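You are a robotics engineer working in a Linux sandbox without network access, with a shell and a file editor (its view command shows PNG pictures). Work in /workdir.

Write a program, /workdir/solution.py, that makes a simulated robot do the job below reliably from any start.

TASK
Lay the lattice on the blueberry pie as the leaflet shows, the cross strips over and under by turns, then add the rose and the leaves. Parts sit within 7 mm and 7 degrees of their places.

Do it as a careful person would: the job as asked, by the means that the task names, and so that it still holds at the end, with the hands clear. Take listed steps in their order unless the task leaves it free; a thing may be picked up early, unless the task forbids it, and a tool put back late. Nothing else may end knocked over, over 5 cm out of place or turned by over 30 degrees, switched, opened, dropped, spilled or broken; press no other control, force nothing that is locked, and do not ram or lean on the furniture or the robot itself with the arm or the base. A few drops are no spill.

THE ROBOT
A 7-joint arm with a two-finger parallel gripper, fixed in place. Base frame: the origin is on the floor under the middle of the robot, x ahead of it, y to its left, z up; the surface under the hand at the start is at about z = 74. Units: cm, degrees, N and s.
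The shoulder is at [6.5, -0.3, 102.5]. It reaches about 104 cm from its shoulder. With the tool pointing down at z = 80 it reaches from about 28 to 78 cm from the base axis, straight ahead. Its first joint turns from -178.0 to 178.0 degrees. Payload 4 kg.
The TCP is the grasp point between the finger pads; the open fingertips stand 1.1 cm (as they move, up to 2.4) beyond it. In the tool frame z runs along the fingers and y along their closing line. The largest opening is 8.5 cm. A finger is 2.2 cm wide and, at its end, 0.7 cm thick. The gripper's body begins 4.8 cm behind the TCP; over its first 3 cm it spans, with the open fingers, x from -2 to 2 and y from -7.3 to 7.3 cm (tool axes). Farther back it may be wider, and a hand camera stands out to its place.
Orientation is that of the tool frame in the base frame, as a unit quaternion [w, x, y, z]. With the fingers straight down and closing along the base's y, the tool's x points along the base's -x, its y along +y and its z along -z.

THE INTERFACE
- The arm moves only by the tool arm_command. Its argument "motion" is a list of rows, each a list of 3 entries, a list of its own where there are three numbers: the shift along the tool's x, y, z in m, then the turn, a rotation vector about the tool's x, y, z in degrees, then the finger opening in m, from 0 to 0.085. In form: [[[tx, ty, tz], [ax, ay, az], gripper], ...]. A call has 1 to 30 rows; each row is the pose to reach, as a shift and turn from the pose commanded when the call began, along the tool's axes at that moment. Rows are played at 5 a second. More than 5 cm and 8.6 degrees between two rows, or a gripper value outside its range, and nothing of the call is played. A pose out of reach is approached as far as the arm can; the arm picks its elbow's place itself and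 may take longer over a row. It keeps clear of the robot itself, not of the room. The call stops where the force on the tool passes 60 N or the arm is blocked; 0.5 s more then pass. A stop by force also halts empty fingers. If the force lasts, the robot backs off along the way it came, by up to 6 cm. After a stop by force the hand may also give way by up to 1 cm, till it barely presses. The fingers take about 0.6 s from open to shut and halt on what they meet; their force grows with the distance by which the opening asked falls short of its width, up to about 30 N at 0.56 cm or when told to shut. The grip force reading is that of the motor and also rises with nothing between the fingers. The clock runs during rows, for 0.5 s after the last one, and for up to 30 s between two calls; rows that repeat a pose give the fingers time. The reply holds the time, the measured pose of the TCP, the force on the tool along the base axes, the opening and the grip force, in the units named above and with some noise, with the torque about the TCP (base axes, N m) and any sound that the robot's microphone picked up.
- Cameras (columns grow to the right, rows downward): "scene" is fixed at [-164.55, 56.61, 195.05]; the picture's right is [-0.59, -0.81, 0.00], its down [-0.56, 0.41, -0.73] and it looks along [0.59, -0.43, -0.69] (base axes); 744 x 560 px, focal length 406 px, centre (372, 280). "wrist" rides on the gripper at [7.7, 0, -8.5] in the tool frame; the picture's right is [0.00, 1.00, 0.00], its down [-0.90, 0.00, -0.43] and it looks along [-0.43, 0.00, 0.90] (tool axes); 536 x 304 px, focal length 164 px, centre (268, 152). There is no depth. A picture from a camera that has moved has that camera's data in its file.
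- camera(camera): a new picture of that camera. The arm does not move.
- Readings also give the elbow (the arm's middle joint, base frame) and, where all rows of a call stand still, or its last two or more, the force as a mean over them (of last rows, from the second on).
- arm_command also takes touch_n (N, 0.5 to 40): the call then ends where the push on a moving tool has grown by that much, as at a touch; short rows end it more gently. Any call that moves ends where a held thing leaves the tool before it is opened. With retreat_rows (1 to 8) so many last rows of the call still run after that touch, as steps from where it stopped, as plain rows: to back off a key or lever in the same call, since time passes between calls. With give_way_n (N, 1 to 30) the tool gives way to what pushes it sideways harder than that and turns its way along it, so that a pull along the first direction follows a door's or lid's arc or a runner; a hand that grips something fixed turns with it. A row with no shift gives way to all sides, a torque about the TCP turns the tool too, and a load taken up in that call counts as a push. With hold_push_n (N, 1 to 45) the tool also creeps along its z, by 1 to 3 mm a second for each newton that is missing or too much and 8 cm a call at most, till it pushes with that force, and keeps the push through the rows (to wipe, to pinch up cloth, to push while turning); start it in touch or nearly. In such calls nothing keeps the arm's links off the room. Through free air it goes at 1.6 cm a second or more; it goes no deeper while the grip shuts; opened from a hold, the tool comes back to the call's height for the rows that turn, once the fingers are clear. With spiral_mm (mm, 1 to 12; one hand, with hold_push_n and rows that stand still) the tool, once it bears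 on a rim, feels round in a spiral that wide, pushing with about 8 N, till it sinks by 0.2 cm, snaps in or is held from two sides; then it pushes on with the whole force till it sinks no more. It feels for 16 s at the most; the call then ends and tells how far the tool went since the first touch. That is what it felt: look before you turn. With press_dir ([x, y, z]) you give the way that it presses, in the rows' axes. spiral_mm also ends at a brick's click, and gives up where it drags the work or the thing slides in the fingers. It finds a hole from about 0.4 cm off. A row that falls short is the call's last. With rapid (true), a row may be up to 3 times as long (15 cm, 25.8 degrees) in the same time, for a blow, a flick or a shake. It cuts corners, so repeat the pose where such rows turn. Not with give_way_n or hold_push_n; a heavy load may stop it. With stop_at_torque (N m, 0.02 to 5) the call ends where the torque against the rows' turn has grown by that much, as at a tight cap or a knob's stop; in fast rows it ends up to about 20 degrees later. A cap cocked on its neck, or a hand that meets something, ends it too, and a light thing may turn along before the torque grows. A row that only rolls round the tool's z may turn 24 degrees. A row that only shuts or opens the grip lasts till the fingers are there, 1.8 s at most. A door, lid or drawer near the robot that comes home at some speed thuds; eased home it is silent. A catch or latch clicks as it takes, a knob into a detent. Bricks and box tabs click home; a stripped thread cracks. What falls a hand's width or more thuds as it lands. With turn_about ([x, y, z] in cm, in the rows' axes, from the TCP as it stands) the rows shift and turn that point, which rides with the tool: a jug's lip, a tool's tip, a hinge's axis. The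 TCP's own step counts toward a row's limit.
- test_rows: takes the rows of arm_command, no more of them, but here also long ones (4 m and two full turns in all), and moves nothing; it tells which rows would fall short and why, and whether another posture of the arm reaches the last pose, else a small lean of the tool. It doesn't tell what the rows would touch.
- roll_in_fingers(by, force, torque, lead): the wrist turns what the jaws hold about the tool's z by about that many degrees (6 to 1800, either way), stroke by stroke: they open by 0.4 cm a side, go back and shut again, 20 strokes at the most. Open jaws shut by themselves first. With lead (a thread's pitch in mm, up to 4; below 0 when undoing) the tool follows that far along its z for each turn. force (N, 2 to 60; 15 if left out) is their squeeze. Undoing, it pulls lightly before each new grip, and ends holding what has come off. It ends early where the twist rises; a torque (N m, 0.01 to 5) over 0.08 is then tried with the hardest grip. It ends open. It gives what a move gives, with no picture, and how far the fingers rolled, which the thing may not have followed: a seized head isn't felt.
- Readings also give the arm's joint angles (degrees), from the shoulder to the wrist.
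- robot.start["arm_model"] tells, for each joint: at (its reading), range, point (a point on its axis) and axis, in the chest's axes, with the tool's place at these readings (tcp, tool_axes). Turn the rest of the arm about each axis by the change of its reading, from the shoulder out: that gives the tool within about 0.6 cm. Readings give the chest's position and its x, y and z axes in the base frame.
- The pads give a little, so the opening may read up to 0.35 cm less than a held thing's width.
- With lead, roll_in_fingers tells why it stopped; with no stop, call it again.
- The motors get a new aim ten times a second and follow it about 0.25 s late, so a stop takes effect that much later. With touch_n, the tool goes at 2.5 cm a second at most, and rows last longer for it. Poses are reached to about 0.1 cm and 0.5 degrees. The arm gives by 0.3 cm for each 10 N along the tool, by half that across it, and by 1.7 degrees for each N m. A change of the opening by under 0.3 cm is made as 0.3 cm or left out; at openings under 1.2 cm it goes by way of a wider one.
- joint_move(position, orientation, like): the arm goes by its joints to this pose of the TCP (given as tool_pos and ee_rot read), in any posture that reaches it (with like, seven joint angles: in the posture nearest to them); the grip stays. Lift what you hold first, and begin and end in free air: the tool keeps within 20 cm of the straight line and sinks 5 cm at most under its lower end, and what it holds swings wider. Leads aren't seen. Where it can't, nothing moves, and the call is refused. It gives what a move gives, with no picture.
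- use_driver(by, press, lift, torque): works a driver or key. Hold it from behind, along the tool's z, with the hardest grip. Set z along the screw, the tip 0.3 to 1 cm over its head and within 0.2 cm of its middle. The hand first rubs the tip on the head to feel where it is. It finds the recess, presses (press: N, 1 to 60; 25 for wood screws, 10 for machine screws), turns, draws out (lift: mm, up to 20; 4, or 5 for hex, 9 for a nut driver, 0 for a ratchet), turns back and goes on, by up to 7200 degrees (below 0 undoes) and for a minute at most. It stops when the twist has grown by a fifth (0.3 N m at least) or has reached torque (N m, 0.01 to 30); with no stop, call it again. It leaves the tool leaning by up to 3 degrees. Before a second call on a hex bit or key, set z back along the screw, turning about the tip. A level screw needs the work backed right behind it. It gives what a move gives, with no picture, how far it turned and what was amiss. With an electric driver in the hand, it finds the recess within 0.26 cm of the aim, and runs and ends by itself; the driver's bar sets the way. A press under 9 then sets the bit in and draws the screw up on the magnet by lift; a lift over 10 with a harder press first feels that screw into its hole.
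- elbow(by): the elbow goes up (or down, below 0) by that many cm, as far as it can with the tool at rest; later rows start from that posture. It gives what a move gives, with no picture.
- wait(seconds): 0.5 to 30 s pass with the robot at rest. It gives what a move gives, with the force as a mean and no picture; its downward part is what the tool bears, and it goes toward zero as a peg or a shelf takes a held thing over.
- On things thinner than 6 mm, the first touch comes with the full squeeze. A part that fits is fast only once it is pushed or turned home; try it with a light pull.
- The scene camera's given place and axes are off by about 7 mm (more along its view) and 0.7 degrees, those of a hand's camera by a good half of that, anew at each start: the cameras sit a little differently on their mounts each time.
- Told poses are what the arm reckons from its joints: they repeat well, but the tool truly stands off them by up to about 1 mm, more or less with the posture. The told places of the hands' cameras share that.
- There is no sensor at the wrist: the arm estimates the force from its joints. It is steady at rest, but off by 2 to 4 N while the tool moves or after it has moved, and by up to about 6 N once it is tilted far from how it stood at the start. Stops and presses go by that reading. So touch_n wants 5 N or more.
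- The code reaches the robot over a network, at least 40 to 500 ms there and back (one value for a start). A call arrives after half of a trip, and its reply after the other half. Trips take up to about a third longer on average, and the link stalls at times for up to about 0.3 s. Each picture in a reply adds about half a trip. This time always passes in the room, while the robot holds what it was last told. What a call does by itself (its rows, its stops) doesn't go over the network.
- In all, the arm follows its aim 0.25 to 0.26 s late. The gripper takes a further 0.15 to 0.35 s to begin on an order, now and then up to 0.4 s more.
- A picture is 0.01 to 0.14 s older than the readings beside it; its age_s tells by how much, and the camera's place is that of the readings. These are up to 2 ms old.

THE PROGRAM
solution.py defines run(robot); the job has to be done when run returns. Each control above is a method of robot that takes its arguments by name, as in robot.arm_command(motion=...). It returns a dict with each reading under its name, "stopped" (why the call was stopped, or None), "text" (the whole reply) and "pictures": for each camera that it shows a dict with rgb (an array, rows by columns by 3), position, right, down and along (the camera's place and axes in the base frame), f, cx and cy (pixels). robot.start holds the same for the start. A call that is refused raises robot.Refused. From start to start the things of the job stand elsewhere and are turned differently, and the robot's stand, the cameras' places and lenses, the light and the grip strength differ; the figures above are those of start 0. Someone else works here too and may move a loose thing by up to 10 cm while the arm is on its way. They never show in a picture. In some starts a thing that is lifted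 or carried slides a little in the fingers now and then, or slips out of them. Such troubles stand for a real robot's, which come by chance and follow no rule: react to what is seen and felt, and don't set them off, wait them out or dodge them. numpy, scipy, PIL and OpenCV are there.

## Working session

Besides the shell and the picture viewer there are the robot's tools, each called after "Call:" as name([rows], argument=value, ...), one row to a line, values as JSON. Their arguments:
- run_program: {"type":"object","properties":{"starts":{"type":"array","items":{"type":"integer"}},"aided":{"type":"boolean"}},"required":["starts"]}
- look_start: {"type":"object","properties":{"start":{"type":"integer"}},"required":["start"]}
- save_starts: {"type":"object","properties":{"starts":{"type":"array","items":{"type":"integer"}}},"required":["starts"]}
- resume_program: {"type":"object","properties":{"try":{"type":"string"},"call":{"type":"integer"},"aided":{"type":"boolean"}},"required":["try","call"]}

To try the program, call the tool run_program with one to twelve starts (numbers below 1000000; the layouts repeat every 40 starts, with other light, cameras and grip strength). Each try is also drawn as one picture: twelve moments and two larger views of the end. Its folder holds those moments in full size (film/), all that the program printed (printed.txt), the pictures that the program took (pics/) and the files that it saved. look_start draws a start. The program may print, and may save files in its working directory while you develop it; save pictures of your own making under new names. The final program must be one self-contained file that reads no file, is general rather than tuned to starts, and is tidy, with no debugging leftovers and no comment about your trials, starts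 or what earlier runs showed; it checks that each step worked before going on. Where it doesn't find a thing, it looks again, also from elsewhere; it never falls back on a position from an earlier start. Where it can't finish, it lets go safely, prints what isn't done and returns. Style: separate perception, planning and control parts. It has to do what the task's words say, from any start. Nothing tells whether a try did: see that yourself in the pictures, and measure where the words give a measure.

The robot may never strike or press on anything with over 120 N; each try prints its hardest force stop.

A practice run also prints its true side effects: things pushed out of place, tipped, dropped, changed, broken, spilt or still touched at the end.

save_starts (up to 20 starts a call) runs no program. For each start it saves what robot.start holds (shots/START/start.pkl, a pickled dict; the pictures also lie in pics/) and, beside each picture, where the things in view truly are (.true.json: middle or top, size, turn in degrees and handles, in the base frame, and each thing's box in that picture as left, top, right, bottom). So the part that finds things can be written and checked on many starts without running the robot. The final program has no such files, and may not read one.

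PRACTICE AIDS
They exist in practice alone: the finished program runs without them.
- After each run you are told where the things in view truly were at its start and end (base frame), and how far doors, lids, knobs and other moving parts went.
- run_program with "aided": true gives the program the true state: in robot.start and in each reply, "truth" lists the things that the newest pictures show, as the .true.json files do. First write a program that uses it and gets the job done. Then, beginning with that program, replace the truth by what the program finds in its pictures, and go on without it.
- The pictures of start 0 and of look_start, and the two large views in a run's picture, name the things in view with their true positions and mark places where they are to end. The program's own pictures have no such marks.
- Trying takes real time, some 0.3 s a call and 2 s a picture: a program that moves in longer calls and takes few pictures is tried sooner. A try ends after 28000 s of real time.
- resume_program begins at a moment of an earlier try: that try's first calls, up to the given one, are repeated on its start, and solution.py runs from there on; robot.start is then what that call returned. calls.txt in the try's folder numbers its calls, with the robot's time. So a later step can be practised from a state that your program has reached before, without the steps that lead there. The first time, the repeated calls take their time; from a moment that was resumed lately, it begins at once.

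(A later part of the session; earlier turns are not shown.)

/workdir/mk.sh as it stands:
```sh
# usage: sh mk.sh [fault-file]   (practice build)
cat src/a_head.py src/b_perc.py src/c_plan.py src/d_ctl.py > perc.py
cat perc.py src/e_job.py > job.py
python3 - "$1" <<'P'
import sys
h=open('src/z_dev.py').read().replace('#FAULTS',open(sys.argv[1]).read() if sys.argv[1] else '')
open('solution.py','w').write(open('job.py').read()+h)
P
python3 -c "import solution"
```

Call:
run_program(starts=[12001,12007,12008,12013,12017,12023,12042,12059,12063,12068,12087,12096], aided=true)

```text
start 12001: the program ran to its end; ended at 403 s after 257 calls; force stops 0; side effects: none; picture: runs/038_start12001/film.png
truly, at the start (base frame, cm): short frozen strip middle [55.6, 13.8, 75.2], turned 44.0 degrees; long frozen strip middle [48.7, 21.0, 75.2], turned 44.0 degrees; short frozen strip middle [52.1, 17.4, 75.2], turned 44.0 degrees; short frozen strip middle [-1.1, 72.8, 75.2], turned 47.0 degrees; long frozen strip middle [45.2, 24.6, 75.2], turned 44.0 degrees; long frozen strip middle [41.8, 28.2, 75.2], turned 44.0 degrees; long frozen strip middle [6.2, 65.9, 75.2], turned 47.0 degrees; short frozen strip middle [2.5, 69.4, 75.2], turned 47.0 degrees; long frozen strip middle [9.8, 62.5, 75.2], turned 47.0 degrees; long frozen strip middle [13.5, 59.1, 75.2], turned 47.0 degrees; pastry leaf middle [12.3, 83.2, 75.2], turned -43.0 degrees; pastry leaf middle [17.7, 78.2, 75.2], turned -43.0 degrees; pastry leaf middle [23.1, 73.1, 75.2], turned -43.0 degrees; pastry leaf middle [55.7, 37.9, 75.2], turned -46.0 degrees; pastry leaf middle [60.8, 32.6, 75.2], turned -46.0 degrees; pastry leaf middle [65.9, 27.2, 75.2], turned -46.0 degrees
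truly, at the end (base frame, cm): short frozen strip middle [25.6, 41.8, 79.5], turned 135.0 degrees; long frozen strip middle [35.0, 45.0, 80.0], turned 45.0 degrees; short frozen strip middle [38.0, 41.9, 79.0], turned 45.0 degrees; short frozen strip middle [38.1, 54.4, 79.5], turned 135.0 degrees; long frozen strip middle [28.7, 45.0, 79.5], turned 135.0 degrees; long frozen strip middle [31.9, 48.1, 79.5], turned 135.0 degrees; long frozen strip middle [28.7, 51.2, 80.0], turned 45.0 degrees; short frozen strip middle [25.7, 54.4, 79.0], turned 45.0 degrees; long frozen strip middle [34.9, 51.2, 79.5], turned 135.0 degrees; long frozen strip middle [31.9, 48.1, 79.0], turned 45.0 degrees; pastry leaf middle [34.9, 45.1, 80.5], turned -46.0 degrees; pastry leaf middle [28.8, 51.3, 80.5], turned -47.0 degrees; pastry leaf middle [39.6, 49.6, 80.5], turned -170.0 degrees; pastry leaf middle [24.1, 46.6, 80.5], turned 12.0 degrees; pastry leaf middle [30.3, 40.4, 80.5], turned 80.0 degrees; pastry leaf middle [33.3, 55.9, 80.5], turned 80.0 degrees
The lattice, the rose and the leaves are in place.
 | cpu 19 pics 78

start 12007: the program ran to its end; ended at 406 s after 257 calls; force stops 0; side effects: none; picture: runs/038_start12007/film.png
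truly, at the start (base frame, cm): short frozen strip middle [58.2, 8.8, 75.2], turned 45.0 degrees; long frozen strip middle [51.1, 15.8, 75.2], turned 45.0 degrees; short frozen strip middle [54.6, 12.3, 75.2], turned 45.0 degrees; short frozen strip middle [1.4, 67.7, 75.2], turned 43.0 degrees; long frozen strip middle [47.5, 19.4, 75.2], turned 45.0 degrees; long frozen strip middle [44.0, 22.9, 75.2], turned 45.0 degrees; long frozen strip middle [8.3, 60.4, 75.2], turned 43.0 degrees; short frozen strip middle [4.9, 64.0, 75.2], turned 43.0 degrees; long frozen strip middle [11.8, 56.8, 75.2], turned 43.0 degrees; long frozen strip middle [15.2, 53.2, 75.2], turned 43.0 degrees; pastry leaf middle [15.4, 77.3, 75.2], turned -47.0 degrees; pastry leaf middle [20.5, 72.0, 75.2], turned -47.0 degrees; pastry leaf middle [25.6, 66.6, 75.2], turned -47.0 degrees; pastry leaf middle [57.6, 33.0, 75.2], turned -45.0 degrees; pastry leaf middle [62.9, 27.8, 75.2], turned -45.0 degrees; pastry leaf middle [68.1, 22.6, 75.2], turned -45.0 degrees
truly, at the end (base frame, cm): short frozen strip middle [25.6, 34.7, 79.5], turned 135.0 degrees; long frozen strip middle [35.0, 38.0, 80.0], turned 45.0 degrees; short frozen strip middle [38.1, 34.9, 79.0], turned 44.0 degrees; short frozen strip middle [37.9, 47.3, 79.5], turned 135.0 degrees; long frozen strip middle [28.7, 38.0, 79.5], turned 135.0 degrees; long frozen strip middle [31.8, 41.0, 79.5], turned 135.0 degrees; long frozen strip middle [28.7, 44.2, 80.0], turned 45.0 degrees; short frozen strip middle [25.5, 47.3, 79.0], turned 45.0 degrees; long frozen strip middle [34.9, 44.2, 79.5], turned 135.0 degrees; long frozen strip middle [31.8, 41.1, 79.0], turned 45.0 degrees; pastry leaf middle [34.9, 38.0, 80.5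], turned -46.0 degrees; pastry leaf middle [28.6, 44.2, 80.5], turned -43.0 degrees; pastry leaf middle [39.6, 42.7, 80.5], turned -170.0 degrees; pastry leaf middle [24.0, 39.6, 80.5], turned 12.0 degrees; pastry leaf middle [30.3, 33.4, 80.5], turned 78.0 degrees; pastry leaf middle [33.3, 48.9, 80.5], turned 78.0 degrees
The lattice, the rose and the leaves are in place.
 | cpu 19 pics 78

start 12008: the program ran to its end; ended at 360 s after 257 calls; force stops 0; side effects: none; picture: runs/038_start12008/film.png
truly, at the start (base frame, cm): short frozen strip middle [42.3, -25.6, 75.2], turned -2.0 degrees; long frozen strip middle [42.7, -15.6, 75.2], turned -2.0 degrees; short frozen strip middle [42.5, -20.6, 75.2], turned -2.0 degrees; short frozen strip middle [41.2, 56.7, 75.2], turned 0.0 degrees; long frozen strip middle [42.9, -10.6, 75.2], turned -2.0 degrees; long frozen strip middle [43.1, -5.6, 75.2], turned -2.0 degrees; long frozen strip middle [41.2, 46.7, 75.2], turned 0.0 degrees; short frozen strip middle [41.2, 51.7, 75.2], turned 0.0 degrees; long frozen strip middle [41.2, 41.7, 75.2], turned 0.0 degrees; long frozen strip middle [41.2, 36.7, 75.2], turned 0.0 degrees; pastry leaf middle [58.0, 54.1, 75.2], turned -90.0 degrees; pastry leaf middle [58.0, 46.7, 75.2], turned -90.0 degrees; pastry leaf middle [58.0, 39.3, 75.2], turned -90.0 degrees; pastry leaf middle [59.8, -8.9, 75.2], turned -92.0 degrees; pastry leaf middle [59.5, -16.3, 75.2], turned -92.0 degrees; pastry leaf middle [59.2, -23.7, 75.2], turned -92.0 degrees
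truly, at the end (base frame, cm): short frozen strip middle [37.6, 16.6, 79.5], turned 90.0 degrees; long frozen strip middle [46.6, 12.0, 80.0], turned 0.0 degrees; short frozen strip middle [46.6, 7.7, 79.0], turned 0.0 degrees; short frozen strip middle [55.3, 16.4, 79.5], turned 90.0 degrees; long frozen strip middle [42.2, 16.5, 79.5], turned 90.0 degrees; long frozen strip middle [46.5, 16.5, 79.5], turned 90.0 degrees; long frozen strip middle [46.6, 20.9, 80.0], turned 0.0 degrees; short frozen strip middle [46.5, 25.3, 79.0], turned 0.0 degrees; long frozen strip middle [50.8, 16.5, 79.5], turned 90.0 degrees; long frozen strip middle [46.5, 16.5, 79.0], turned 0.0 degrees; pastry leaf middle [46.5, 12.1, 80.5], turned -89.0 degrees; pastry leaf middle [46.4, 20.9, 80.5], turned -91.0 degrees; pastry leaf middle [53.1, 12.0, 80.5], turned 145.0 degrees; pastry leaf middle [40.0, 20.9, 80.5], turned -33.0 degrees; pastry leaf middle [40.0, 12.0, 80.5], turned 35.0 degrees; pastry leaf middle [53.0, 20.9, 80.5], turned 34.0 degrees
The lattice, the rose and the leaves are in place.
 | cpu 20 pics 78

start 12013: the program ran to its end; ended at 352 s after 259 calls; force stops 0; side effects: none; picture: runs/038_start12013/film.png
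truly, at the start (base frame, cm): short frozen strip middle [50.2, -27.9, 75.2], turned 0.0 degrees; long frozen strip middle [50.2, -17.9, 75.2], turned 0.0 degrees; short frozen strip middle [50.2, -22.9, 75.2], turned 0.0 degrees; short frozen strip middle [45.6, 51.6, 75.2], turned -1.0 degrees; long frozen strip middle [50.3, -12.9, 75.2], turned 0.0 degrees; long frozen strip middle [50.3, -7.9, 75.2], turned 0.0 degrees; long frozen strip middle [45.5, 41.6, 75.2], turned -1.0 degrees; short frozen strip middle [45.5, 46.6, 75.2], turned -1.0 degrees; long frozen strip middle [45.4, 36.6, 75.2], turned -1.0 degrees; long frozen strip middle [45.4, 31.6, 75.2], turned -1.0 degrees; pastry leaf middle [62.3, 48.9, 75.2], turned -91.0 degrees; pastry leaf middle [62.3, 41.5, 75.2], turned -91.0 degrees; pastry leaf middle [62.2, 34.1, 75.2], turned -91.0 degrees; pastry leaf middle [67.0, -17.9, 75.2], turned -90.0 degrees; pastry leaf middle [67.0, -25.3, 75.2], turned -90.0 degrees; pastry rose middle [32.8, 16.5, 74.7], turned 33.0 degrees
truly, at the end (base frame, cm): short frozen strip middle [60.3, 11.5, 79.5], turned 90.0 degrees; long frozen strip middle [51.6, 7.1, 80.0], turned 0.0 degrees; short frozen strip middle [51.6, 2.6, 79.0], turned 0.0 degrees; short frozen strip middle [42.7, 11.5, 79.5], turned 90.0 degrees; long frozen strip middle [56.0, 11.5, 79.5], turned 90.0 degrees; long frozen strip middle [51.6, 11.5, 79.0], turned 0.0 degrees; long frozen strip middle [51.6, 15.9, 80.0], turned 0.0 degrees; short frozen strip middle [51.5, 20.3, 79.0], turned 0.0 degrees; long frozen strip middle [47.1, 11.5, 79.5], turned 90.0 degrees; long frozen strip middle [51.5, 11.5, 79.5], turned 90.0 degrees; pastry leaf middle [51.6, 7.2, 80.5], turned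 -93.0 degrees; pastry leaf middle [51.5, 15.9, 80.5], turned -92.0 degrees; pastry leaf middle [58.2, 15.9, 80.5], turned -148.0 degrees; pastry leaf middle [44.9, 15.8, 80.5], turned -35.0 degrees; pastry leaf middle [44.9, 7.0, 80.5], turned 35.0 degrees; pastry leaf middle [58.2, 7.1, 80.5], turned -34.0 degrees
The lattice, the rose and the leaves are in place.
 | cpu 19 pics 78

start 12017: the program ran to its end; ended at 347 s after 258 calls; force stops 0; side effects: none; picture: runs/038_start12017/film.png
truly, at the start (base frame, cm): short frozen strip middle [63.8, 12.8, 75.2], turned 46.0 degrees; long frozen strip middle [56.6, 19.7, 75.2], turned 46.0 degrees; short frozen strip middle [60.2, 16.3, 75.2], turned 46.0 degrees; short frozen strip middle [2.2, 67.1, 75.2], turned 47.0 degrees; long frozen strip middle [52.9, 23.2, 75.2], turned 46.0 degrees; long frozen strip middle [49.3, 26.6, 75.2], turned 46.0 degrees; long frozen strip middle [9.5, 60.3, 75.2], turned 47.0 degrees; short frozen strip middle [5.9, 63.7, 75.2], turned 47.0 degrees; long frozen strip middle [13.2, 57.0, 75.2], turned 47.0 degrees; long frozen strip middle [16.9, 53.6, 75.2], turned 47.0 degrees; pastry leaf middle [15.5, 77.7, 75.2], turned -43.0 degrees; pastry leaf middle [20.9, 72.7, 75.2], turned -43.0 degrees; pastry leaf middle [26.4, 67.7, 75.2], turned -43.0 degrees; pastry leaf middle [62.8, 37.0, 75.2], turned -44.0 degrees; pastry leaf middle [68.1, 31.9, 75.2], turned -44.0 degrees; pastry leaf middle [73.5, 26.8, 75.2], turned -44.0 degrees
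truly, at the end (base frame, cm): short frozen strip middle [29.0, 38.4, 79.5], turned 135.0 degrees; long frozen strip middle [38.4, 41.4, 80.0], turned 45.0 degrees; short frozen strip middle [41.6, 38.4, 79.0], turned 45.0 degrees; short frozen strip middle [41.5, 50.9, 79.5], turned 135.0 degrees; long frozen strip middle [32.1, 41.4, 79.5], turned 135.0 degrees; long frozen strip middle [35.2, 44.6, 79.5], turned 135.0 degrees; long frozen strip middle [32.2, 47.7, 80.0], turned 45.0 degrees; short frozen strip middle [29.1, 50.8, 79.0], turned 45.0 degrees; long frozen strip middle [38.3, 47.7, 79.5], turned 135.0 degrees; long frozen strip middle [35.3, 44.6, 79.0], turned 45.0 degrees; pastry leaf middle [38.4, 41.4, 80.5], turned -44.0 degrees; pastry leaf middle [32.1, 47.7, 80.5], turned -45.0 degrees; pastry leaf middle [36.8, 52.4, 80.5], turned -101.0 degrees; pastry leaf middle [27.6, 43.0, 80.5], turned 12.0 degrees; pastry leaf middle [33.8, 36.8, 80.5], turned 79.0 degrees; pastry leaf middle [43.1, 46.0, 80.5], turned 11.0 degrees
The lattice, the rose and the leaves are in place.
 | cpu 19 pics 78

start 12023: the program ran to its end; ended at 474 s after 258 calls; force stops 0; side effects: none; picture: runs/038_start12023/film.png
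truly, at the start (base frame, cm): short frozen strip middle [60.4, 4.1, 75.2], turned 51.0 degrees; long frozen strip middle [52.6, 10.4, 75.2], turned 51.0 degrees; short frozen strip middle [56.5, 7.2, 75.2], turned 51.0 degrees; short frozen strip middle [2.9, 60.7, 75.2], turned 46.0 degrees; long frozen strip middle [48.7, 13.6, 75.2], turned 51.0 degrees; long frozen strip middle [44.9, 16.7, 75.2], turned 51.0 degrees; long frozen strip middle [10.1, 53.7, 75.2], turned 46.0 degrees; short frozen strip middle [6.5, 57.2, 75.2], turned 46.0 degrees; long frozen strip middle [13.6, 50.2, 75.2], turned 46.0 degrees; long frozen strip middle [17.2, 46.7, 75.2], turned 46.0 degrees; pastry leaf middle [16.6, 70.9, 75.2], turned -44.0 degrees; pastry leaf middle [21.8, 65.7, 75.2], turned -44.0 degrees; pastry leaf middle [27.1, 60.6, 75.2], turned -44.0 degrees; pastry leaf middle [57.5, 28.1, 75.2], turned -39.0 degrees; pastry leaf middle [63.2, 23.4, 75.2], turned -39.0 degrees; pastry leaf middle [69.0, 18.7, 75.2], turned -39.0 degrees
truly, at the end (base frame, cm): short frozen strip middle [29.1, 31.3, 79.5], turned 135.0 degrees; long frozen strip middle [38.5, 34.5, 80.0], turned 45.0 degrees; short frozen strip middle [41.6, 31.3, 79.0], turned 45.0 degrees; short frozen strip middle [41.5, 43.9, 79.5], turned 135.0 degrees; long frozen strip middle [32.2, 34.4, 79.5], turned 135.0 degrees; long frozen strip middle [35.3, 37.6, 79.5], turned 135.0 degrees; long frozen strip middle [32.2, 40.7, 80.0], turned 45.0 degrees; short frozen strip middle [29.2, 43.9, 79.0], turned 45.0 degrees; long frozen strip middle [38.5, 40.7, 79.5], turned 135.0 degrees; long frozen strip middle [35.4, 37.6, 79.0], turned 45.0 degrees; pastry leaf middle [38.5, 34.5, 80.5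], turned -46.0 degrees; pastry leaf middle [32.3, 40.7, 80.5], turned -47.0 degrees; pastry leaf middle [37.0, 45.4, 80.5], turned -101.0 degrees; pastry leaf middle [27.6, 36.0, 80.5], turned 11.0 degrees; pastry leaf middle [33.9, 29.7, 80.5], turned 80.0 degrees; pastry leaf middle [43.1, 39.1, 80.5], turned 12.0 degrees
The lattice, the rose and the leaves are in place.
 | cpu 19 pics 78

start 12042: the program ran to its end; ended at 429 s after 258 calls; force stops 0; side effects: none; picture: runs/038_start12042/film.png
truly, at the start (base frame, cm): short frozen strip middle [44.4, -35.1, 75.2], turned 3.0 degrees; long frozen strip middle [44.0, -25.1, 75.2], turned 3.0 degrees; short frozen strip middle [44.2, -30.1, 75.2], turned 3.0 degrees; short frozen strip middle [41.4, 46.6, 75.2], turned 1.0 degrees; long frozen strip middle [43.7, -20.1, 75.2], turned 3.0 degrees; long frozen strip middle [43.5, -15.1, 75.2], turned 3.0 degrees; long frozen strip middle [41.6, 36.6, 75.2], turned 1.0 degrees; short frozen strip middle [41.5, 41.6, 75.2], turned 1.0 degrees; long frozen strip middle [41.7, 31.6, 75.2], turned 1.0 degrees; long frozen strip middle [41.8, 26.6, 75.2], turned 1.0 degrees; pastry leaf middle [58.3, 44.4, 75.2], turned -89.0 degrees; pastry leaf middle [58.4, 37.0, 75.2], turned -89.0 degrees; pastry leaf middle [58.6, 29.6, 75.2], turned -89.0 degrees; pastry leaf middle [60.4, -16.9, 75.2], turned -87.0 degrees; pastry leaf middle [60.7, -24.3, 75.2], turned -87.0 degrees; pastry leaf middle [61.1, -31.7, 75.2], turned -87.0 degrees
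truly, at the end (base frame, cm): short frozen strip middle [37.8, 6.6, 79.5], turned 90.0 degrees; long frozen strip middle [46.5, 2.1, 80.0], turned 0.0 degrees; short frozen strip middle [46.6, -2.3, 79.0], turned 0.0 degrees; short frozen strip middle [55.3, 6.7, 79.5], turned 90.0 degrees; long frozen strip middle [42.2, 6.5, 79.5], turned 90.0 degrees; long frozen strip middle [46.5, 6.6, 79.5], turned 90.0 degrees; long frozen strip middle [46.6, 10.9, 80.0], turned 0.0 degrees; short frozen strip middle [46.7, 15.3, 79.0], turned 0.0 degrees; long frozen strip middle [51.0, 6.6, 79.5], turned 90.0 degrees; long frozen strip middle [46.5, 6.6, 79.0], turned 0.0 degrees; pastry leaf middle [46.5, 2.2, 80.5], turned -89.0 degrees; pastry leaf middle [46.5, 10.9, 80.5], turned -89.0 degrees; pastry leaf middle [53.1, 10.9, 80.5], turned -147.0 degrees; pastry leaf middle [40.0, 10.9, 80.5], turned -34.0 degrees; pastry leaf middle [40.0, 2.2, 80.5], turned 34.0 degrees; pastry leaf middle [53.1, 2.2, 80.5], turned -35.0 degrees
The lattice, the rose and the leaves are in place.
 | cpu 19 pics 78

start 12059: the program ran to its end; ended at 366 s after 258 calls; force stops 0; side effects: none; picture: runs/038_start12059/film.png
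truly, at the start (base frame, cm): short frozen strip middle [37.2, -35.5, 75.2], turned 5.0 degrees; long frozen strip middle [36.4, -25.5, 75.2], turned 5.0 degrees; short frozen strip middle [36.8, -30.5, 75.2], turned 5.0 degrees; short frozen strip middle [34.1, 46.3, 75.2], turned -1.0 degrees; long frozen strip middle [36.0, -20.6, 75.2], turned 5.0 degrees; long frozen strip middle [35.6, -15.6, 75.2], turned 5.0 degrees; long frozen strip middle [33.9, 36.3, 75.2], turned -1.0 degrees; short frozen strip middle [34.0, 41.3, 75.2], turned -1.0 degrees; long frozen strip middle [33.8, 31.3, 75.2], turned -1.0 degrees; long frozen strip middle [33.7, 26.3, 75.2], turned -1.0 degrees; pastry leaf middle [50.8, 43.3, 75.2], turned -91.0 degrees; pastry leaf middle [50.7, 35.9, 75.2], turned -91.0 degrees; pastry leaf middle [50.5, 28.5, 75.2], turned -91.0 degrees; pastry leaf middle [52.5, -16.8, 75.2], turned -85.0 degrees; pastry leaf middle [53.1, -24.2, 75.2], turned -85.0 degrees; pastry leaf middle [53.7, -31.6, 75.2], turned -85.0 degrees
truly, at the end (base frame, cm): short frozen strip middle [32.7, 6.5, 79.5], turned 90.0 degrees; long frozen strip middle [41.5, 2.1, 80.0], turned 0.0 degrees; short frozen strip middle [41.6, -2.3, 79.0], turned 0.0 degrees; short frozen strip middle [50.3, 6.6, 79.5], turned 90.0 degrees; long frozen strip middle [37.1, 6.5, 79.5], turned 90.0 degrees; long frozen strip middle [41.5, 6.4, 79.5], turned 90.0 degrees; long frozen strip middle [41.6, 10.9, 80.0], turned 0.0 degrees; short frozen strip middle [41.6, 15.4, 79.0], turned 1.0 degrees; long frozen strip middle [46.0, 6.5, 79.5], turned 90.0 degrees; long frozen strip middle [41.5, 6.6, 79.0], turned 0.0 degrees; pastry leaf middle [41.5, 2.2, 80.5], turned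 -93.0 degrees; pastry leaf middle [41.6, 11.0, 80.5], turned -88.0 degrees; pastry leaf middle [35.0, 2.1, 80.5], turned -146.0 degrees; pastry leaf middle [35.0, 11.0, 80.5], turned -33.0 degrees; pastry leaf middle [48.1, 11.0, 80.5], turned 33.0 degrees; pastry leaf middle [48.2, 2.1, 80.5], turned -33.0 degrees
The lattice, the rose and the leaves are in place.
slid@68 | cpu 19 pics 78

start 12063: the program ran to its end; ended at 389 s after 258 calls; force stops 0; side effects: none; picture: runs/038_start12063/film.png
truly, at the start (base frame, cm): short frozen strip middle [60.4, 4.1, 75.2], turned 51.0 degrees; long frozen strip middle [52.6, 10.4, 75.2], turned 51.0 degrees; short frozen strip middle [56.5, 7.2, 75.2], turned 51.0 degrees; short frozen strip middle [2.9, 60.7, 75.2], turned 46.0 degrees; long frozen strip middle [48.7, 13.6, 75.2], turned 51.0 degrees; long frozen strip middle [44.9, 16.7, 75.2], turned 51.0 degrees; long frozen strip middle [10.1, 53.7, 75.2], turned 46.0 degrees; short frozen strip middle [6.5, 57.2, 75.2], turned 46.0 degrees; long frozen strip middle [13.6, 50.2, 75.2], turned 46.0 degrees; long frozen strip middle [17.2, 46.7, 75.2], turned 46.0 degrees; pastry leaf middle [16.6, 70.9, 75.2], turned -44.0 degrees; pastry leaf middle [21.8, 65.7, 75.2], turned -44.0 degrees; pastry leaf middle [27.1, 60.6, 75.2], turned -44.0 degrees; pastry leaf middle [57.5, 28.1, 75.2], turned -39.0 degrees; pastry leaf middle [63.2, 23.4, 75.2], turned -39.0 degrees; pastry leaf middle [69.0, 18.7, 75.2], turned -39.0 degrees
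truly, at the end (base frame, cm): short frozen strip middle [29.1, 31.4, 79.5], turned 135.0 degrees; long frozen strip middle [38.5, 34.4, 80.0], turned 45.0 degrees; short frozen strip middle [41.6, 31.3, 79.0], turned 45.0 degrees; short frozen strip middle [41.6, 43.6, 79.5], turned 135.0 degrees; long frozen strip middle [32.2, 34.5, 79.5], turned 135.0 degrees; long frozen strip middle [35.3, 37.5, 79.5], turned 135.0 degrees; long frozen strip middle [32.2, 40.7, 80.0], turned 45.0 degrees; short frozen strip middle [29.1, 43.8, 79.0], turned 44.0 degrees; long frozen strip middle [38.4, 40.6, 79.5], turned 135.0 degrees; long frozen strip middle [35.3, 37.5, 79.0], turned 45.0 degrees; pastry leaf middle [38.4, 34.4, 80.5], turned -47.0 degrees; pastry leaf middle [32.2, 40.6, 80.5], turned -47.0 degrees; pastry leaf middle [36.9, 45.3, 80.5], turned -100.0 degrees; pastry leaf middle [27.6, 35.9, 80.5], turned 10.0 degrees; pastry leaf middle [33.8, 29.8, 80.5], turned 79.0 degrees; pastry leaf middle [43.2, 39.1, 80.5], turned 12.0 degrees
The lattice, the rose and the leaves are in place.
 | cpu 19 pics 78

start 12068: the program ran to its end; ended at 350 s after 257 calls; force stops 0; side effects: none; picture: runs/038_start12068/film.png
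truly, at the start (base frame, cm): short frozen strip middle [43.0, -29.2, 75.2], turned -2.0 degrees; long frozen strip middle [43.3, -19.2, 75.2], turned -2.0 degrees; short frozen strip middle [43.2, -24.2, 75.2], turned -2.0 degrees; short frozen strip middle [41.2, 51.7, 75.2], turned 0.0 degrees; long frozen strip middle [43.5, -14.2, 75.2], turned -2.0 degrees; long frozen strip middle [43.6, -9.2, 75.2], turned -2.0 degrees; long frozen strip middle [41.2, 41.7, 75.2], turned 0.0 degrees; short frozen strip middle [41.2, 46.7, 75.2], turned 0.0 degrees; long frozen strip middle [41.2, 36.7, 75.2], turned 0.0 degrees; long frozen strip middle [41.2, 31.7, 75.2], turned 0.0 degrees; pastry leaf middle [58.0, 49.1, 75.2], turned -90.0 degrees; pastry leaf middle [58.0, 41.7, 75.2], turned -90.0 degrees; pastry leaf middle [58.0, 34.3, 75.2], turned -90.0 degrees; pastry leaf middle [60.3, -12.3, 75.2], turned -92.0 degrees; pastry leaf middle [60.1, -19.7, 75.2], turned -92.0 degrees; pastry leaf middle [59.9, -27.1, 75.2], turned -92.0 degrees
truly, at the end (base frame, cm): short frozen strip middle [55.3, 11.6, 79.5], turned 90.0 degrees; long frozen strip middle [46.4, 7.1, 80.0], turned 0.0 degrees; short frozen strip middle [46.6, 2.7, 79.0], turned 0.0 degrees; short frozen strip middle [37.7, 11.5, 79.5], turned 90.0 degrees; long frozen strip middle [50.9, 11.6, 79.5], turned 90.0 degrees; long frozen strip middle [46.5, 11.5, 79.5], turned 90.0 degrees; long frozen strip middle [46.5, 15.9, 80.0], turned 0.0 degrees; short frozen strip middle [46.5, 20.3, 79.0], turned 0.0 degrees; long frozen strip middle [42.1, 11.5, 79.5], turned 90.0 degrees; long frozen strip middle [46.5, 11.5, 79.0], turned 0.0 degrees; pastry leaf middle [46.6, 7.2, 80.5], turned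 -89.0 degrees; pastry leaf middle [46.5, 15.9, 80.5], turned -89.0 degrees; pastry leaf middle [53.1, 7.0, 80.5], turned 146.0 degrees; pastry leaf middle [39.9, 16.0, 80.5], turned -34.0 degrees; pastry leaf middle [39.9, 7.2, 80.5], turned 36.0 degrees; pastry leaf middle [53.1, 15.9, 80.5], turned 35.0 degrees
The lattice, the rose and the leaves are in place.
 | cpu 19 pics 78

start 12087: the program ran to its end; ended at 425 s after 257 calls; force stops 0; side effects: none; picture: runs/038_start12087/film.png
truly, at the start (base frame, cm): short frozen strip middle [58.2, 8.8, 75.2], turned 45.0 degrees; long frozen strip middle [51.1, 15.8, 75.2], turned 45.0 degrees; short frozen strip middle [54.6, 12.3, 75.2], turned 45.0 degrees; short frozen strip middle [1.4, 67.7, 75.2], turned 43.0 degrees; long frozen strip middle [47.5, 19.4, 75.2], turned 45.0 degrees; long frozen strip middle [44.0, 22.9, 75.2], turned 45.0 degrees; long frozen strip middle [8.3, 60.4, 75.2], turned 43.0 degrees; short frozen strip middle [4.9, 64.0, 75.2], turned 43.0 degrees; long frozen strip middle [11.8, 56.8, 75.2], turned 43.0 degrees; long frozen strip middle [15.2, 53.2, 75.2], turned 43.0 degrees; pastry leaf middle [15.4, 77.3, 75.2], turned -47.0 degrees; pastry leaf middle [57.6, 33.0, 75.2], turned -45.0 degrees; pastry leaf middle [62.9, 27.8, 75.2], turned -45.0 degrees; pastry leaf middle [68.1, 22.6, 75.2], turned -45.0 degrees; pastry rose middle [26.5, 20.1, 74.7], turned -118.0 degrees; freezer rack middle [53.7, 18.5, 74.5], turned -45.0 degrees
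truly, at the end (base frame, cm): short frozen strip middle [25.6, 34.9, 79.5], turned 135.0 degrees; long frozen strip middle [35.0, 38.0, 80.0], turned 45.0 degrees; short frozen strip middle [38.0, 34.8, 79.0], turned 45.0 degrees; short frozen strip middle [38.0, 47.3, 79.5], turned 135.0 degrees; long frozen strip middle [28.7, 37.9, 79.5], turned 135.0 degrees; long frozen strip middle [31.8, 41.0, 79.5], turned 136.0 degrees; long frozen strip middle [28.7, 44.2, 80.0], turned 45.0 degrees; short frozen strip middle [25.8, 47.4, 79.0], turned 45.0 degrees; long frozen strip middle [34.9, 44.2, 79.5], turned 135.0 degrees; long frozen strip middle [31.9, 41.1, 79.0], turned 45.0 degrees; pastry leaf middle [35.0, 37.9, 80.5], turned -45.0 degrees; pastry leaf middle [28.7, 44.2, 80.5], turned -44.0 degrees; pastry leaf middle [39.6, 42.6, 80.5], turned -167.0 degrees; pastry leaf middle [24.0, 39.5, 80.5], turned 13.0 degrees; pastry leaf middle [30.2, 33.3, 80.5], turned 79.0 degrees; pastry leaf middle [33.4, 48.8, 80.5], turned 79.0 degrees
The lattice, the rose and the leaves are in place.
 | cpu 19 pics 78

start 12096: the program ran to its end; ended at 385 s after 258 calls; force stops 0; side effects: none; picture: runs/038_start12096/film.png
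truly, at the start (base frame, cm): short frozen strip middle [60.8, 4.1, 75.2], turned 50.0 degrees; long frozen strip middle [53.2, 10.6, 75.2], turned 50.0 degrees; short frozen strip middle [57.0, 7.3, 75.2], turned 50.0 degrees; short frozen strip middle [2.1, 62.6, 75.2], turned 44.0 degrees; long frozen strip middle [49.4, 13.8, 75.2], turned 50.0 degrees; long frozen strip middle [45.6, 17.1, 75.2], turned 50.0 degrees; long frozen strip middle [9.0, 55.4, 75.2], turned 44.0 degrees; short frozen strip middle [5.6, 59.0, 75.2], turned 44.0 degrees; long frozen strip middle [12.5, 51.8, 75.2], turned 44.0 degrees; long frozen strip middle [16.0, 48.2, 75.2], turned 44.0 degrees; pastry leaf middle [16.0, 72.4, 75.2], turned -46.0 degrees; pastry leaf middle [21.1, 67.1, 75.2], turned -46.0 degrees; pastry leaf middle [26.3, 61.8, 75.2], turned -46.0 degrees; pastry leaf middle [58.5, 28.2, 75.2], turned -40.0 degrees; pastry leaf middle [64.1, 23.4, 75.2], turned -40.0 degrees; pastry leaf middle [69.7, 18.6, 75.2], turned -40.0 degrees
truly, at the end (base frame, cm): short frozen strip middle [29.1, 31.3, 79.5], turned 135.0 degrees; long frozen strip middle [38.5, 34.4, 80.0], turned 45.0 degrees; short frozen strip middle [41.6, 31.4, 79.0], turned 45.0 degrees; short frozen strip middle [41.6, 43.7, 79.5], turned 135.0 degrees; long frozen strip middle [32.3, 34.4, 79.5], turned 135.0 degrees; long frozen strip middle [35.4, 37.6, 79.5], turned 135.0 degrees; long frozen strip middle [32.2, 40.6, 80.0], turned 45.0 degrees; short frozen strip middle [29.1, 43.7, 79.0], turned 45.0 degrees; long frozen strip middle [38.5, 40.6, 79.5], turned 135.0 degrees; long frozen strip middle [35.3, 37.5, 79.0], turned 45.0 degrees; pastry leaf middle [38.4, 34.4, 80.5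], turned -45.0 degrees; pastry leaf middle [32.2, 40.7, 80.5], turned -47.0 degrees; pastry leaf middle [37.0, 45.3, 80.5], turned -102.0 degrees; pastry leaf middle [27.6, 36.0, 80.5], turned 11.0 degrees; pastry leaf middle [33.7, 29.7, 80.5], turned 77.0 degrees; pastry leaf middle [43.2, 39.1, 80.5], turned 12.0 degrees
The lattice, the rose and the leaves are in place.
 | cpu 19 pics 78
```

```bash
cd /workdir; grep -h DONE runs/038*/log.txt | grep -v '?' | python3 -c "
import sys,numpy as np
a=np.array([[float(x) for x in l.split()[2:6]] for l in sys.stdin]); d=np.hypot(a[:,0],a[:,1]); print(len(a),np.sort(d)[-3:].round(2),np.abs(a[:,3]).max())"
sh mk.sh; cp job.py solution.py; wc -l solution.py; awk 'length>120' solution.py; grep -n -i -E "truth|pickle|open\(|FAULT|harness|_LOG|trial|earlier" solution.py
python3 - <<'P'
import ast,re
s=open('solution.py').read(); t=ast.parse(s)
names=[n.name for n in ast.walk(t) if isinstance(n,(ast.FunctionDef,ast.ClassDef))]+[x.id for n in t.body if isinstance(n,ast.Assign) for x in ast.walk(n.targets[0]) if isinstance(x,ast.Name)]
print('unused:',[n for n in names if len(re.findall(r'\b'+n+r'\b',s))<2])
import solution
P
```

```text
200 [0.21 0.22 0.31] 3.1
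1315 solution.py
214:    mount: np.ndarray = field(default_factory=lambda: np.zeros(6))  # shift and turn, in its own axes
215:    gains: np.ndarray = field(default_factory=lambda: np.ones(3))
unused: []
```

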